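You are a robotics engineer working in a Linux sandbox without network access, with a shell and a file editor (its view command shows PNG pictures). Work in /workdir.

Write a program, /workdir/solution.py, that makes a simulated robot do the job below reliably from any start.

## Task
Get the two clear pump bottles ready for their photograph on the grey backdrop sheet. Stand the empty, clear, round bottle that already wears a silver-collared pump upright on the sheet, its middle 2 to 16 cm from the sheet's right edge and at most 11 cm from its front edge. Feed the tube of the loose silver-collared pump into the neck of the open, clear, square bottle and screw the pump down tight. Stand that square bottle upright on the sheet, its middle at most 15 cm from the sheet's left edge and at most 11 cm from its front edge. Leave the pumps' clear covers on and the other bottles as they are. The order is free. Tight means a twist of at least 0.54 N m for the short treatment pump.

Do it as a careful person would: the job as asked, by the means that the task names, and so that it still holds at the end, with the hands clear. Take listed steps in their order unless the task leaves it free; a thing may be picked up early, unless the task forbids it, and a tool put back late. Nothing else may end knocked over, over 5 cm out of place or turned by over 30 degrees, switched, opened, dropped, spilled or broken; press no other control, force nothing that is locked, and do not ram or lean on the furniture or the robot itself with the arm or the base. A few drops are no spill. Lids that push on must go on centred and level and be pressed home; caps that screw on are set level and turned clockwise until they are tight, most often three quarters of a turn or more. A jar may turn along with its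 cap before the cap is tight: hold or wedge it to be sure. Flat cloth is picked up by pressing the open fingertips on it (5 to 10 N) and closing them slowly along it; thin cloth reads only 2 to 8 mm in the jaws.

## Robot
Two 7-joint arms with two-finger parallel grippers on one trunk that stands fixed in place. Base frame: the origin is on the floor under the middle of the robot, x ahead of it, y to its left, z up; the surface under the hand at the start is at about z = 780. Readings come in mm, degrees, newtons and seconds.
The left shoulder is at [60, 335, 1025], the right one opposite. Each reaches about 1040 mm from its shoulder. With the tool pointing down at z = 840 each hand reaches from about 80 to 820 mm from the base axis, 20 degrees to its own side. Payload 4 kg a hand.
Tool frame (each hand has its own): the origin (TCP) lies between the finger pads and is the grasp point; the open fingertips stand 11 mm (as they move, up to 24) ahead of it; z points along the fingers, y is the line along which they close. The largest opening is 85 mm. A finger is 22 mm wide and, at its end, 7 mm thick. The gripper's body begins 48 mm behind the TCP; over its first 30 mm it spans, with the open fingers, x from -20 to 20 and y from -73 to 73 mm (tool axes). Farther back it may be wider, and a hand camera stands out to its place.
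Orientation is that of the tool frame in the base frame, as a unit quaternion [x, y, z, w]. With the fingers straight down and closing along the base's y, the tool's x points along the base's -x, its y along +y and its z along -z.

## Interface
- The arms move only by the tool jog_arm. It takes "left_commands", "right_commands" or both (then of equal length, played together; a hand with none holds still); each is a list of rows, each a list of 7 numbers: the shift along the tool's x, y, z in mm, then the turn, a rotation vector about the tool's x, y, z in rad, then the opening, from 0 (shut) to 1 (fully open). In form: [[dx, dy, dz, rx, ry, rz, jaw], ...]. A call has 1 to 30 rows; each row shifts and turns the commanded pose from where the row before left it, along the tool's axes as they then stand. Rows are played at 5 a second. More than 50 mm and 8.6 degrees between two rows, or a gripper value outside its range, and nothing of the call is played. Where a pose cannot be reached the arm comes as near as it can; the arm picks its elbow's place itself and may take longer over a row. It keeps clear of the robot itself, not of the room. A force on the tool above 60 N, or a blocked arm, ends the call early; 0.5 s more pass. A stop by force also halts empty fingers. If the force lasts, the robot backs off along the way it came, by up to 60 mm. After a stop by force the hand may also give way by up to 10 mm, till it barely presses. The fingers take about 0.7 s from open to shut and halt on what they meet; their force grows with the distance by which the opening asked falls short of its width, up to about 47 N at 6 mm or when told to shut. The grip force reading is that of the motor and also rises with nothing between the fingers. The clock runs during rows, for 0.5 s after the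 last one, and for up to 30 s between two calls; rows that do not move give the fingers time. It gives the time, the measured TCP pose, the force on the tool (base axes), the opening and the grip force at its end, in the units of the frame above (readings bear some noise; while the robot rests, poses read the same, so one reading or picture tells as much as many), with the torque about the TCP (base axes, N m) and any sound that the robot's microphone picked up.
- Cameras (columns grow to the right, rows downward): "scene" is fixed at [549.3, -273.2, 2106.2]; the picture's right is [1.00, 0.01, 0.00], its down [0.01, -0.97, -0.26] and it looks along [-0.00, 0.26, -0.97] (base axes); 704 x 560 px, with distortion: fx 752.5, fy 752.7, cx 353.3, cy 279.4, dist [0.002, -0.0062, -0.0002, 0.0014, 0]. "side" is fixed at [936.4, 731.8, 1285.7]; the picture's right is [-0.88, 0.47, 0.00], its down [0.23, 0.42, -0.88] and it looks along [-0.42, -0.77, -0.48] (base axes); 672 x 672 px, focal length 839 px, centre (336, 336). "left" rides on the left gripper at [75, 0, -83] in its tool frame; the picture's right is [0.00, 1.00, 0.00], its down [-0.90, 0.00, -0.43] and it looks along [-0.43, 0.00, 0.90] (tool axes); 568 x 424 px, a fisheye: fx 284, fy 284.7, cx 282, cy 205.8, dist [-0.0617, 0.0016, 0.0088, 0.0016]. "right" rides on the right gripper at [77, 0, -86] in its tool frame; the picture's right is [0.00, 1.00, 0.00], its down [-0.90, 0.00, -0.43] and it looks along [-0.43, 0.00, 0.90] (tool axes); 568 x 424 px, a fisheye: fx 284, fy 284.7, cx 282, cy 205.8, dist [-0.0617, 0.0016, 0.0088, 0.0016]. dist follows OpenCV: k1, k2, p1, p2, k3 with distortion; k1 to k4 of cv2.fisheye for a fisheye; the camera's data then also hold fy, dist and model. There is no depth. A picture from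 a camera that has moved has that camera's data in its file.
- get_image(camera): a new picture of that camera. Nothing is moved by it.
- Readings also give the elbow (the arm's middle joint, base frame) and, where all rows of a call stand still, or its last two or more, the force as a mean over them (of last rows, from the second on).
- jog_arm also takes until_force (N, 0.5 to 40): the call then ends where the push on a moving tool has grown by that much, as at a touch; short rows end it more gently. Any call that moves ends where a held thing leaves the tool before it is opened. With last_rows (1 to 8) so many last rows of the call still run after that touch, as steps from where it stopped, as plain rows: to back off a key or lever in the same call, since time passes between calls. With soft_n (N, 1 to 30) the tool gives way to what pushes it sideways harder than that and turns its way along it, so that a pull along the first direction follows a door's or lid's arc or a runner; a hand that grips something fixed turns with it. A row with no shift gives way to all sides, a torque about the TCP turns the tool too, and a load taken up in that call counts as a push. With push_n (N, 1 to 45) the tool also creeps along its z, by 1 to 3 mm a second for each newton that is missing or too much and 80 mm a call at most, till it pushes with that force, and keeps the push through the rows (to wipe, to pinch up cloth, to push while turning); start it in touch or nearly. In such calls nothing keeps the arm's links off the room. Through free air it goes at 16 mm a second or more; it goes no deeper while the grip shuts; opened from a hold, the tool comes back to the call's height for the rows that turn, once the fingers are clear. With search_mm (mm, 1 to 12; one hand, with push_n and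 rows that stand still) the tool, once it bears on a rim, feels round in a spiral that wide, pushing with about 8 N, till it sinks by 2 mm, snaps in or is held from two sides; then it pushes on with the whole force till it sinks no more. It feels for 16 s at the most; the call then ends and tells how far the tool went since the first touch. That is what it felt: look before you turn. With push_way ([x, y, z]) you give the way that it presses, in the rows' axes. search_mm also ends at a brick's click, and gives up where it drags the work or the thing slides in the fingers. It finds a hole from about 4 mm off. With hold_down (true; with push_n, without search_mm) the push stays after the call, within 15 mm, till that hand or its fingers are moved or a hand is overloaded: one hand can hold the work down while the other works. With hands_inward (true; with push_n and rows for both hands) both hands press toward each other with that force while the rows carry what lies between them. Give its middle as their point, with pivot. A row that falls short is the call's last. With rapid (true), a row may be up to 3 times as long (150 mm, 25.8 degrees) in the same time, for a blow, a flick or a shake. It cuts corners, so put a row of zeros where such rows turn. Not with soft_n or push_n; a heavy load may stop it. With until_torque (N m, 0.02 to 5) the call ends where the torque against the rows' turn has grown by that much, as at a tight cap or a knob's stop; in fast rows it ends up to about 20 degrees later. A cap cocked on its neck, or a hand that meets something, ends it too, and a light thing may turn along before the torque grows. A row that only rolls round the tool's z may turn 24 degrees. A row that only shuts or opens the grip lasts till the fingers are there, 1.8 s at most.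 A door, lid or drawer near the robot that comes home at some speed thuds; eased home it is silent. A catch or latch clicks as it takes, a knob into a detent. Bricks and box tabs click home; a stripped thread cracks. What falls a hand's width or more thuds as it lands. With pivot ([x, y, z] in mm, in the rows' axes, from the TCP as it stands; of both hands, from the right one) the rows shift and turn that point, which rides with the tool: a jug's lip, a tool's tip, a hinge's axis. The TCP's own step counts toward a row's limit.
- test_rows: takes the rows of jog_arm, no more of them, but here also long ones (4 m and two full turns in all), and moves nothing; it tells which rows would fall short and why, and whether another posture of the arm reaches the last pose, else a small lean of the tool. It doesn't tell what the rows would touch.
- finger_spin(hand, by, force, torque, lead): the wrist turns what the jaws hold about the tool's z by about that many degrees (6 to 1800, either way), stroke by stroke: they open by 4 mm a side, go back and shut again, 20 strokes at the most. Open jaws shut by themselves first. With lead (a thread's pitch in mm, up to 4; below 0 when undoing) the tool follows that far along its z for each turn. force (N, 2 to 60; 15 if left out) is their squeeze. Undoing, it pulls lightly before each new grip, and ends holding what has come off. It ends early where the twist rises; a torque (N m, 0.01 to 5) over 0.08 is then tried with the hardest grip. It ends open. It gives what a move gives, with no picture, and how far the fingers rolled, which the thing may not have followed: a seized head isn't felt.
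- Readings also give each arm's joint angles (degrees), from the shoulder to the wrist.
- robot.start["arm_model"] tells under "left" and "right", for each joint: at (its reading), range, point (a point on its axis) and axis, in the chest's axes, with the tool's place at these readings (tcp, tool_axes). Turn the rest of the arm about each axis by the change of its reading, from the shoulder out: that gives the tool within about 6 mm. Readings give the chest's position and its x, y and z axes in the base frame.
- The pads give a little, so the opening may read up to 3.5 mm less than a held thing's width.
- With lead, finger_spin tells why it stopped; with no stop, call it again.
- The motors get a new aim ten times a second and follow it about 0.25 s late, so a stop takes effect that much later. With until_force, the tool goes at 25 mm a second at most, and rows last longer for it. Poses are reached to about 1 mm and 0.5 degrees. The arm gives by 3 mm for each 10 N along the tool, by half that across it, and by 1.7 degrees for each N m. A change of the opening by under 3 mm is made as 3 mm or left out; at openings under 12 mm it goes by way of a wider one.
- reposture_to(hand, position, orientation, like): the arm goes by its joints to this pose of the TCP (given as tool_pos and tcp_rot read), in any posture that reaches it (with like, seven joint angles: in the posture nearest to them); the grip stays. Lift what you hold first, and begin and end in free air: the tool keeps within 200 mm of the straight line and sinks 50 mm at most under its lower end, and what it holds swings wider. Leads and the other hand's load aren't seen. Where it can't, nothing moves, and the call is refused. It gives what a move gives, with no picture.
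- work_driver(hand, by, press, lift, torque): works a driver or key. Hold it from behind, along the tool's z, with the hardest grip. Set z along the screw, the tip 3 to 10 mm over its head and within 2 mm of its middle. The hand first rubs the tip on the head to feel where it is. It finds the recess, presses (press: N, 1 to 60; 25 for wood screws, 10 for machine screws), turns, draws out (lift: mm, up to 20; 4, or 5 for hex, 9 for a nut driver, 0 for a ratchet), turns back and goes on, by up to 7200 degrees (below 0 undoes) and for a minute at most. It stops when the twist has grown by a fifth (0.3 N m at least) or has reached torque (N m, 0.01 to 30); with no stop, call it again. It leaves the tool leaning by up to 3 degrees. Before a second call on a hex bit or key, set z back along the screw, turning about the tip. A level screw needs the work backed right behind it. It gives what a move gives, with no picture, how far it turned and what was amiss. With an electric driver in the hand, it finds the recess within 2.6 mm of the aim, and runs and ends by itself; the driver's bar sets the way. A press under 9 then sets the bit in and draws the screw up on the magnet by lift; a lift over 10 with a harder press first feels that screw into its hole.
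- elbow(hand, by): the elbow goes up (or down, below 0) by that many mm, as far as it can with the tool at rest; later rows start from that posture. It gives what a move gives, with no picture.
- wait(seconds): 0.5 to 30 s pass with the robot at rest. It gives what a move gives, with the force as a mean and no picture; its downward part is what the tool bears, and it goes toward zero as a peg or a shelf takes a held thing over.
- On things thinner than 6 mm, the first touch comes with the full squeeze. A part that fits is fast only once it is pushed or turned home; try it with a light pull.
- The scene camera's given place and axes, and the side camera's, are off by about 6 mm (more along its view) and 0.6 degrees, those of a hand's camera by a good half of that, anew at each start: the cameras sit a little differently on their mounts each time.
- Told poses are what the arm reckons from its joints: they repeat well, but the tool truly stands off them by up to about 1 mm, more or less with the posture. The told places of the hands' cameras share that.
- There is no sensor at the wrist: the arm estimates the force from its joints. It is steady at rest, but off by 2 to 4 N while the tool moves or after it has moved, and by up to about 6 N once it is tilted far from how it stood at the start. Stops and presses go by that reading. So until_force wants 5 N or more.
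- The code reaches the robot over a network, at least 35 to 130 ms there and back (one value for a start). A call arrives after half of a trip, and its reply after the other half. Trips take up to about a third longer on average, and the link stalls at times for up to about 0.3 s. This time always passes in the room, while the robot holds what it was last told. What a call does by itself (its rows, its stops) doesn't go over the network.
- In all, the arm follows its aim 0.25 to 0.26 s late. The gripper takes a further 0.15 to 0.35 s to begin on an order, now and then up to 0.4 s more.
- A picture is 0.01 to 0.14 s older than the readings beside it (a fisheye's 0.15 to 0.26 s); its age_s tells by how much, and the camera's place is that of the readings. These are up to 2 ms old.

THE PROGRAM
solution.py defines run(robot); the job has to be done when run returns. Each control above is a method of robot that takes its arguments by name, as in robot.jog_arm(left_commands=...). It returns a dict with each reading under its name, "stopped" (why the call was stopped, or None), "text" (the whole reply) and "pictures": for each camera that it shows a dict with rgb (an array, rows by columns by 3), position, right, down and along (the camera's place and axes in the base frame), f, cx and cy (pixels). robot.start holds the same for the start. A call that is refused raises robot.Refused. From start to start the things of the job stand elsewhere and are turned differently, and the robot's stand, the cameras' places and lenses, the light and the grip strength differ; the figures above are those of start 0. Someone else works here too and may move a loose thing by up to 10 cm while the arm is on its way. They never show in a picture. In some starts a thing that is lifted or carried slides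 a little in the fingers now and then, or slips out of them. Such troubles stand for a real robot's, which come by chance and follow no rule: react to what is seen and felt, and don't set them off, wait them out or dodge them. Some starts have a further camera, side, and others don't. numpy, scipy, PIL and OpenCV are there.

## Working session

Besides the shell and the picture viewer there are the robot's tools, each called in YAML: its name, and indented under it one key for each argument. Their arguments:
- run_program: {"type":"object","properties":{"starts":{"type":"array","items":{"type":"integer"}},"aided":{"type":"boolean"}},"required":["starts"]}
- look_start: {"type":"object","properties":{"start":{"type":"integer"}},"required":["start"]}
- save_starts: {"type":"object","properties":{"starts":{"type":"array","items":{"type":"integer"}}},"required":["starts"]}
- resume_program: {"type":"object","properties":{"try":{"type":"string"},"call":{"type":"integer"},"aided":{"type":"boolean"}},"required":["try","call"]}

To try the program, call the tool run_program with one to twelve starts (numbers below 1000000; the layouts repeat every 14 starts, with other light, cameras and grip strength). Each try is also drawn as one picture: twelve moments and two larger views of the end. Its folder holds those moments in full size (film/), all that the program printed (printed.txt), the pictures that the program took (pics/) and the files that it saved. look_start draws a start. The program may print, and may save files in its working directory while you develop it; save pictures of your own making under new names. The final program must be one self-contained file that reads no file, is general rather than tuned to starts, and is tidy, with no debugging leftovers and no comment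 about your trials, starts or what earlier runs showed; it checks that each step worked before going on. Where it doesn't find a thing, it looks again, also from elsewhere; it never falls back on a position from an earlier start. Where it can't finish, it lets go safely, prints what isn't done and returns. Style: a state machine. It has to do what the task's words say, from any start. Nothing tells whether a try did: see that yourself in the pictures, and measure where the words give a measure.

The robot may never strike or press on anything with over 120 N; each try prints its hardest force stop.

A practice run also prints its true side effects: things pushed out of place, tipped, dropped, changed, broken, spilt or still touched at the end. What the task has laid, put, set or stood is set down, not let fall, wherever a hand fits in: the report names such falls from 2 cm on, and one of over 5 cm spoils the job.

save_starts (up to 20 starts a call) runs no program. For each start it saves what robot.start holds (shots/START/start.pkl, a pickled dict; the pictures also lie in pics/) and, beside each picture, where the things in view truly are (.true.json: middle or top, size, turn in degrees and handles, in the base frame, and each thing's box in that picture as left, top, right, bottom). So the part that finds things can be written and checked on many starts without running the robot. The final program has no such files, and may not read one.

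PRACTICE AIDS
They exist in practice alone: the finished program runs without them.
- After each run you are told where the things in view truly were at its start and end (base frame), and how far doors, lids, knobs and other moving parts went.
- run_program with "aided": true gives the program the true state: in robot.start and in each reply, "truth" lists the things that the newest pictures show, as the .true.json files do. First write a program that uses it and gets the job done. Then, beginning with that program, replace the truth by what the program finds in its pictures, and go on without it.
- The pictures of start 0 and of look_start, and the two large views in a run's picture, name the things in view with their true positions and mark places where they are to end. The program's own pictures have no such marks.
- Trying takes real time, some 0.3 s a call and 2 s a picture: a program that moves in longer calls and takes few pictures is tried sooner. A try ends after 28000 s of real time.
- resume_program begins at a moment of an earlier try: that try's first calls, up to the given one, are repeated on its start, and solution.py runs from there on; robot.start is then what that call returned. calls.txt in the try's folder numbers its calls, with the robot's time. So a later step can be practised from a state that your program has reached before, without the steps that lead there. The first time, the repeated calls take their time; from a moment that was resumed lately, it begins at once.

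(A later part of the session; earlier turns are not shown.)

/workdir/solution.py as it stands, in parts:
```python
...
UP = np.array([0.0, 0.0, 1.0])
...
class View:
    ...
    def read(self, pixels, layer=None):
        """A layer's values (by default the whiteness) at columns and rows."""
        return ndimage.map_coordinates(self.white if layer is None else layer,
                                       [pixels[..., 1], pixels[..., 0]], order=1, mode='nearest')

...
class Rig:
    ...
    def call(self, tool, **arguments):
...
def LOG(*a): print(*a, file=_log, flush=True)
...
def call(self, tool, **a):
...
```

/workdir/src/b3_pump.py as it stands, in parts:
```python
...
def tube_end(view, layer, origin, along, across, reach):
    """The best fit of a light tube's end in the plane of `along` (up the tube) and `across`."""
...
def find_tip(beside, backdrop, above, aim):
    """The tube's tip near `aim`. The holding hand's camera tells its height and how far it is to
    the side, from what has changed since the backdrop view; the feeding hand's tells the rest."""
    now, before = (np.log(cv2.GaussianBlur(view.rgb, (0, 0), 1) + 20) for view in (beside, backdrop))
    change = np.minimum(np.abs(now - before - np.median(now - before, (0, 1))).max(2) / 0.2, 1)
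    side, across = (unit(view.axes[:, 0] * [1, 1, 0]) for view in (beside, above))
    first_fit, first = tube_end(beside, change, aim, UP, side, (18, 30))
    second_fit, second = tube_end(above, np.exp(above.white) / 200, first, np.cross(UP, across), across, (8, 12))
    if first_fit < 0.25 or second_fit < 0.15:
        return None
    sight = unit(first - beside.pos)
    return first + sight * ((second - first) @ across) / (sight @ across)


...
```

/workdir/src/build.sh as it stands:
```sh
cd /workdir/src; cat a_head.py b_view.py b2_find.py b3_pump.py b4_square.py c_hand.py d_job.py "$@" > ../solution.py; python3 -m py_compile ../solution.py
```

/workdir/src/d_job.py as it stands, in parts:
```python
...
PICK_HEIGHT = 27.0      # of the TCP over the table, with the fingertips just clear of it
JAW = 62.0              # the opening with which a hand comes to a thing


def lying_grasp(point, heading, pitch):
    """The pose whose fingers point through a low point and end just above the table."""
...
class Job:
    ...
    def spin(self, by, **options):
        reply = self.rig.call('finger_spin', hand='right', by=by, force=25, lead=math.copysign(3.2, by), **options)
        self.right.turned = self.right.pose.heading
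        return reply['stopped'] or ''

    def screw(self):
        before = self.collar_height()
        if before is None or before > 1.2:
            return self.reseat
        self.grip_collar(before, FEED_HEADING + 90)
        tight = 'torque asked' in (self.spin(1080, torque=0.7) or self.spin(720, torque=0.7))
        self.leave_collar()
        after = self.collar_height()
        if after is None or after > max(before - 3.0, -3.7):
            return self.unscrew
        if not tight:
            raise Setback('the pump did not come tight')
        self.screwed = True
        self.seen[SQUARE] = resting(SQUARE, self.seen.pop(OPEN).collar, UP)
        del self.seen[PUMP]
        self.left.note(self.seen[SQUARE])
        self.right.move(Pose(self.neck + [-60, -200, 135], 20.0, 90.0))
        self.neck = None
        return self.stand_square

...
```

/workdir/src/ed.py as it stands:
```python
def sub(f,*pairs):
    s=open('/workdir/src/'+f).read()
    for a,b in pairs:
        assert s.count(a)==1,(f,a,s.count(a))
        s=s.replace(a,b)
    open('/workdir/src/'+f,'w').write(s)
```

run_program:
  starts: [19601,5610,40,41]
  aided: true

```text
start 19601: the program ran to its end; ended at 299 s after 162 calls; force stops 0; side effects: none; picture: runs/019_start19601/film.png
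truly, at the start (base frame, mm): round bottle middle [758.0, -84.0, 799.0], turned 103.0 degrees; backdrop's right end top [718.0, -215.0, 780.0], turned -90.0 degrees; square bottle middle [573.0, 49.0, 838.0], turned 141.0 degrees; backdrop's left end top [718.0, 218.0, 780.0], turned -90.0 degrees; overcap middle [487.0, -171.0, 794.0], turned -89.0 degrees; clear square bottle pump head middle [485.0, -171.0, 794.0], slid to -0.0 (shut 0.0, open 5.0); short treatment pump middle [553.0, -171.0, 794.0], turned -89.0 degrees; round bottle middle [717.0, 61.0, 799.0], turned 2.0 degrees; round bottle middle [755.0, 61.0, 799.0], turned 2.0 degrees
truly, at the end (base frame, mm): round bottle middle [716.0, -216.0, 843.0], turned 56.0 degrees; backdrop's right end top [718.0, -215.0, 780.0], turned -90.0 degrees; square bottle middle [720.0, 219.0, 838.0], turned 136.0 degrees; backdrop's left end top [718.0, 218.0, 780.0], turned -90.0 degrees; overcap middle [716.0, -216.0, 923.0], turned 56.0 degrees; clear round bottle pump head middle [716.0, -216.0, 925.0], slid to -0.0 (shut 0.0, open 5.0); treatment pump middle [716.0, -216.0, 853.0], turned 56.0 degrees; overcap middle [720.0, 219.0, 915.0], turned -114.0 degrees; clear square bottle pump head middle [720.0, 219.0, 917.0], slid to -0.0 (shut 0.0, open 5.0); short treatment pump middle [720.0, 219.0, 849.0], turned -114.0 degrees; round bottle middle [717.0, 61.0, 799.0], turned 2.0 degrees; round bottle middle [755.0, 61.0, 799.0], turned 2.0 degrees; round bottle middle [793.0, 62.0, 799.0], turned 1.0 degrees; slim bottle middle [795.0, 360.0, 854.0], turned -90.0 degrees; round bottle middle [830.0, 64.0, 799.0], turned -179.0 degrees; overcap middle [827.0, -497.0, 927.0], turned -90.0 degrees
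truly, parts that move: clear square bottle pump head slides from 0 (shut) to 5 (open) mm: -0 at the start, -0 to -0 on the way, -0 at the end; brown slim bottle pump head slides from 0 (shut) to 5 (open) mm: -0 at the start, -0 to -0 on the way, -0 at the end; clear round bottle pump head slides from 0 (shut) to 5 (open) mm: -0 at the start, -0 to -0 on the way, -0 at the end; clear lotion sample bottle pump head slides from 0 (shut) to 5 (open) mm: -0 at the start, -0 to -0 on the way, -0 at the end
Both bottles stand ready on the sheet. t=299 13 states []

start 5610: the program ran to its end; ended at 304 s after 158 calls; force stops 0; side effects: none; picture: runs/019_start5610/film.png
truly, at the start (base frame, mm): round bottle middle [758.0, -84.0, 799.0], turned 103.0 degrees; backdrop's right end top [718.0, -215.0, 780.0], turned -90.0 degrees; square bottle middle [571.0, 68.0, 838.0], turned 26.0 degrees; backdrop's left end top [718.0, 218.0, 780.0], turned -90.0 degrees; overcap middle [487.0, -154.0, 793.0], turned -90.0 degrees; clear square bottle pump head middle [485.0, -154.0, 793.0], slid to -0.0 (shut 0.0, open 5.0); short treatment pump middle [553.0, -154.0, 793.0], turned -90.0 degrees; round bottle middle [717.0, 61.0, 799.0], turned 2.0 degrees; round bottle middle [755.0, 61.0, 799.0], turned 2.0 degrees
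truly, at the end (base frame, mm): round bottle middle [717.0, -216.0, 843.0], turned 55.0 degrees; backdrop's right end top [718.0, -215.0, 780.0], turned -90.0 degrees; square bottle middle [716.0, 218.0, 839.0], turned 43.0 degrees; backdrop's left end top [718.0, 218.0, 780.0], turned -90.0 degrees; overcap middle [717.0, -216.0, 923.0], turned 55.0 degrees; clear round bottle pump head middle [717.0, -216.0, 925.0], slid to -0.0 (shut 0.0, open 5.0); overcap middle [716.0, 218.0, 915.0], turned -46.0 degrees; clear square bottle pump head middle [716.0, 218.0, 917.0], slid to -0.0 (shut 0.0, open 5.0); treatment pump middle [717.0, -216.0, 853.0], turned 55.0 degrees; short treatment pump middle [716.0, 218.0, 849.0], turned -46.0 degrees; round bottle middle [717.0, 61.0, 799.0], turned 2.0 degrees; round bottle middle [755.0, 61.0, 799.0], turned 2.0 degrees; round bottle middle [793.0, 62.0, 799.0], turned 1.0 degrees; slim bottle middle [795.0, 360.0, 854.0], turned -90.0 degrees; round bottle middle [830.0, 64.0, 799.0], turned -179.0 degrees; overcap middle [827.0, -497.0, 927.0], turned -90.0 degrees
truly, parts that move: clear square bottle pump head slides from 0 (shut) to 5 (open) mm: -0 at the start, -0 to -0 on the way, -0 at the end; clear round bottle pump head slides from 0 (shut) to 5 (open) mm: -0 at the start, -0 to -0 on the way, -0 at the end; clear lotion sample bottle pump head slides from 0 (shut) to 5 (open) mm: -0 at the start, -0 to -0 on the way, -0 at the end
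Both bottles stand ready on the sheet. t=304 13 states []

start 40: the program ran to its end; ended at 300 s after 166 calls; force stops 0; side effects: none; picture: runs/019_start40/film.png
truly, at the start (base frame, mm): round bottle middle [708.0, -134.0, 799.0], turned 103.0 degrees; backdrop's right end top [668.0, -265.0, 780.0], turned -90.0 degrees; square bottle middle [514.0, 7.0, 838.0], turned 20.0 degrees; backdrop's left end top [668.0, 168.0, 780.0], turned -90.0 degrees; clear square bottle pump head middle [435.0, -221.0, 794.0], slid to -0.0 (shut 0.0, open 5.0); overcap middle [437.0, -221.0, 794.0], turned -89.0 degrees; short treatment pump middle [503.0, -221.0, 794.0], turned -89.0 degrees; round bottle middle [667.0, 11.0, 799.0], turned 2.0 degrees; round bottle middle [705.0, 11.0, 799.0], turned 2.0 degrees; drip tray middle [725.0, -495.0, 791.0], turned -90.0 degrees; overcap middle [777.0, -547.0, 927.0], turned -90.0 degrees; clear lotion sample bottle pump head middle [777.0, -547.0, 929.0], slid to -0.0 (shut 0.0, open 5.0); round bottle middle [743.0, 12.0, 799.0], turned 1.0 degrees; treatment pump middle [777.0, -547.0, 857.0], turned -90.0 degrees; treatment pump middle [718.0, -131.0, 799.0], turned 103.0 degrees; slim bottle middle [745.0, 310.0, 854.0], turned -90.0 degrees
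truly, at the end (base frame, mm): round bottle middle [666.0, -263.0, 843.0], turned 56.0 degrees; backdrop's right end top [668.0, -265.0, 780.0], turned -90.0 degrees; square bottle middle [664.0, 165.0, 838.0], turned 44.0 degrees; backdrop's left end top [668.0, 168.0, 780.0], turned -90.0 degrees; overcap middle [664.0, 165.0, 915.0], turned -114.0 degrees; clear square bottle pump head middle [664.0, 166.0, 917.0], slid to -0.0 (shut 0.0, open 5.0); overcap middle [666.0, -263.0, 923.0], turned 56.0 degrees; clear round bottle pump head middle [666.0, -263.0, 925.0], slid to -0.0 (shut 0.0, open 5.0); short treatment pump middle [664.0, 165.0, 849.0], turned -114.0 degrees; treatment pump middle [666.0, -263.0, 853.0], turned 56.0 degrees; round bottle middle [667.0, 11.0, 799.0], turned 2.0 degrees; slim bottle middle [745.0, 310.0, 854.0], turned -90.0 degrees; round bottle middle [705.0, 11.0, 799.0], turned 2.0 degrees; round bottle middle [743.0, 12.0, 799.0], turned 1.0 degrees; overcap middle [740.0, 445.0, 946.0], turned -90.0 degrees; brown slim bottle pump head middle [740.0, 445.0, 948.0], slid to -0.0 (shut 0.0, open 5.0)
truly, parts that move: clear square bottle pump head slides from 0 (shut) to 5 (open) mm: -0 at the start, -0 to -0 on the way, -0 at the end; clear lotion sample bottle pump head slides from 0 (shut) to 5 (open) mm: -0 at the start, -0 to -0 on the way, -0 at the end; clear round bottle pump head slides from 0 (shut) to 5 (open) mm: -0 at the start, -0 to -0 on the way, -0 at the end; brown slim bottle pump head slides from 0 (shut) to 5 (open) mm: -0 at the start, -0 to -0 on the way, -0 at the end
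Both bottles stand ready on the sheet. t=300 13 states []

start 41: the program ran to its end; ended at 305 s after 163 calls; force stops 0; side effects: none; picture: runs/019_start41/film.png
truly, at the start (base frame, mm): round bottle middle [758.0, -84.0, 799.0], turned 103.0 degrees; backdrop's right end top [718.0, -215.0, 780.0], turned -90.0 degrees; square bottle middle [540.0, 39.0, 838.0], turned 141.0 degrees; backdrop's left end top [718.0, 218.0, 780.0], turned -90.0 degrees; overcap middle [487.0, -171.0, 794.0], turned -89.0 degrees; clear square bottle pump head middle [485.0, -171.0, 794.0], slid to -0.0 (shut 0.0, open 5.0); short treatment pump middle [553.0, -171.0, 794.0], turned -89.0 degrees
truly, at the end (base frame, mm): round bottle middle [715.0, -213.0, 843.0], turned 57.0 degrees; backdrop's right end top [718.0, -215.0, 780.0], turned -90.0 degrees; square bottle middle [716.0, 218.0, 838.0], turned 134.0 degrees; backdrop's left end top [718.0, 218.0, 780.0], turned -90.0 degrees; overcap middle [715.0, -213.0, 924.0], turned 57.0 degrees; clear round bottle pump head middle [715.0, -213.0, 925.0], slid to -0.0 (shut 0.0, open 5.0); overcap middle [716.0, 218.0, 915.0], turned -107.0 degrees; clear square bottle pump head middle [716.0, 218.0, 917.0], slid to -0.0 (shut 0.0, open 5.0); treatment pump middle [715.0, -213.0, 853.0], turned 57.0 degrees; short treatment pump middle [716.0, 218.0, 849.0], turned -107.0 degrees; round bottle middle [717.0, 61.0, 799.0], turned 2.0 degrees; round bottle middle [755.0, 61.0, 799.0], turned 2.0 degrees; round bottle middle [793.0, 62.0, 799.0], turned 1.0 degrees; slim bottle middle [795.0, 360.0, 854.0], turned -90.0 degrees; round bottle middle [830.0, 64.0, 799.0], turned -179.0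 degrees; slim bottle middle [785.0, 425.0, 854.0], turned -90.0 degrees
truly, parts that move: clear square bottle pump head slides from 0 (shut) to 5 (open) mm: -0 at the start, -0 to -0 on the way, -0 at the end; clear round bottle pump head slides from 0 (shut) to 5 (open) mm: -0 at the start, -0 to -0 on the way, -0 at the end; clear lotion sample bottle pump head slides from 0 (shut) to 5 (open) mm: -0 at the start, -0 to -0 on the way, -0 at the end
Both bottles stand ready on the sheet. t=305 13 states []
```

```bash
cd /workdir/src; python3 - <<'EOF'
from ed import sub
sub('b3_pump.py',("    second_fit, second = tube_end(above, np.exp(above.white) / 200, first, np.cross(UP, across), across, (8, 12))\n",
"    brightness = np.exp(above.white) / 200\n    second_fit, second = tube_end(above, brightness, first, np.cross(UP, across), across, (8, 12))\n"))
sub('d_job.py',("        reply = self.rig.call('finger_spin', hand='right', by=by, force=25, lead=math.copysign(3.2, by), **options)\n",
"        lead = math.copysign(THREAD_LEAD, by)\n        reply = self.rig.call('finger_spin', hand='right', by=by, force=25, lead=lead, **options)\n"),
("JAW = 62.0              # the opening with which a hand comes to a thing\n","JAW = 62.0              # the opening with which a hand comes to a thing\nTHREAD_LEAD = 3.2       # of the neck, for each turn\nTIGHT = 0.7             # N m; the job asks for 0.54 at least\n"),
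("self.spin(1080, torque=0.7) or self.spin(720, torque=0.7)","self.spin(1080, torque=TIGHT) or self.spin(720, torque=TIGHT)"))
EOF
sh build.sh; cd ..; wc -l solution.py; awk '{ if (length>m) m=length } END {print m}' solution.py; python3 - <<'EOF'
import ast,re,collections
src=open('/workdir/solution.py').read(); t=ast.parse(src)
defs=[n.name for n in ast.walk(t) if isinstance(n,(ast.FunctionDef,ast.ClassDef))]
defs+=[x.id for n in t.body if isinstance(n,ast.Assign) for tg in n.targets for x in ast.walk(tg) if isinstance(x,ast.Name)]
defs+=[n.attr for n in ast.walk(t) if isinstance(n,ast.Attribute) and isinstance(n.ctx,ast.Store)]
words=collections.Counter(re.findall(r'\w+',src))
print([d for d in set(defs) if words[d]<2])
for f in ast.walk(t):
    if isinstance(f,ast.FunctionDef):
        st={n.id for n in ast.walk(f) if isinstance(n,ast.Name) and isinstance(n.ctx,ast.Store)}|{a.arg for a in f.args.args}
        ld={n.id for n in ast.walk(f) if isinstance(n,ast.Name) and isinstance(n.ctx,ast.Load)}
        u=st-ld-{'_','self'}
        if u: print(f.name,u)
print([l for l in src.split('\n') if re.search(r'truth|open\(\s*[\'"]|pickle|LOG|start \d|debug|TODO',l)])
EOF
grep -h "torque asked" runs/019*/log.txt | cut -c1-260 | head -4; grep -h "fit_face\|collar_height" runs/019*/log.txt
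```

```text
1297 solution.py
112
[]
[]
t143 r [558.3  28.1 909.7] -4 90 F [0.5, -0.4, -0.1] gap 40.3 J [36, 48, 1, 57, -1, 75, -39] the twist at the wrist rose to the torque asked for  529.0
t145 r [551.7  30.8 907.7] -6 90 F [-0.7, -1.4, 0.8] gap 40.3 J [41, 47, 10, 61, -8, 72, -37] the twist at the wrist rose to the torque asked for  539.0
t141 r [556.2  28.5 909.2] 1 90 F [-0.3, -0.4, -1.5] gap 40.5 J [36, 48, 2, 58, -1, 74, -34] the twist at the wrist rose to the torque asked for  529.0
t145 r [555.8  29.7 909.1] 3 90 F [-1.6, 0.0, 0.5] gap 39.6 J [36, 48, 0, 59, 0, 73, -33] the twist at the wrist rose to the torque asked for  529.0
    fit_face (3.4450533, [-1.8 -3.8 -4.2])
    fit_face (2.9486792, [ 0.   0.  -2.5])
    collar_height -0.75
    collar_height -4.75
    fit_face (3.219425, [2.1 0.8 1.2])
    fit_face (2.805006, [-0.2 -0.1  1.2])
    collar_height -2.00
    collar_height -6.75
    fit_face (3.4042428, [ 2.4 -2.3  0. ])
    fit_face (2.8884811, [-0.7 -0.3  1. ])
    collar_height -1.25
    collar_height -6.25
    fit_face (2.8510256, [-0.6  4.6  3.2])
    fit_face (2.8022757, [-0.2 -0.1  1.2])
    collar_height -0.75
    collar_height -5.75
```

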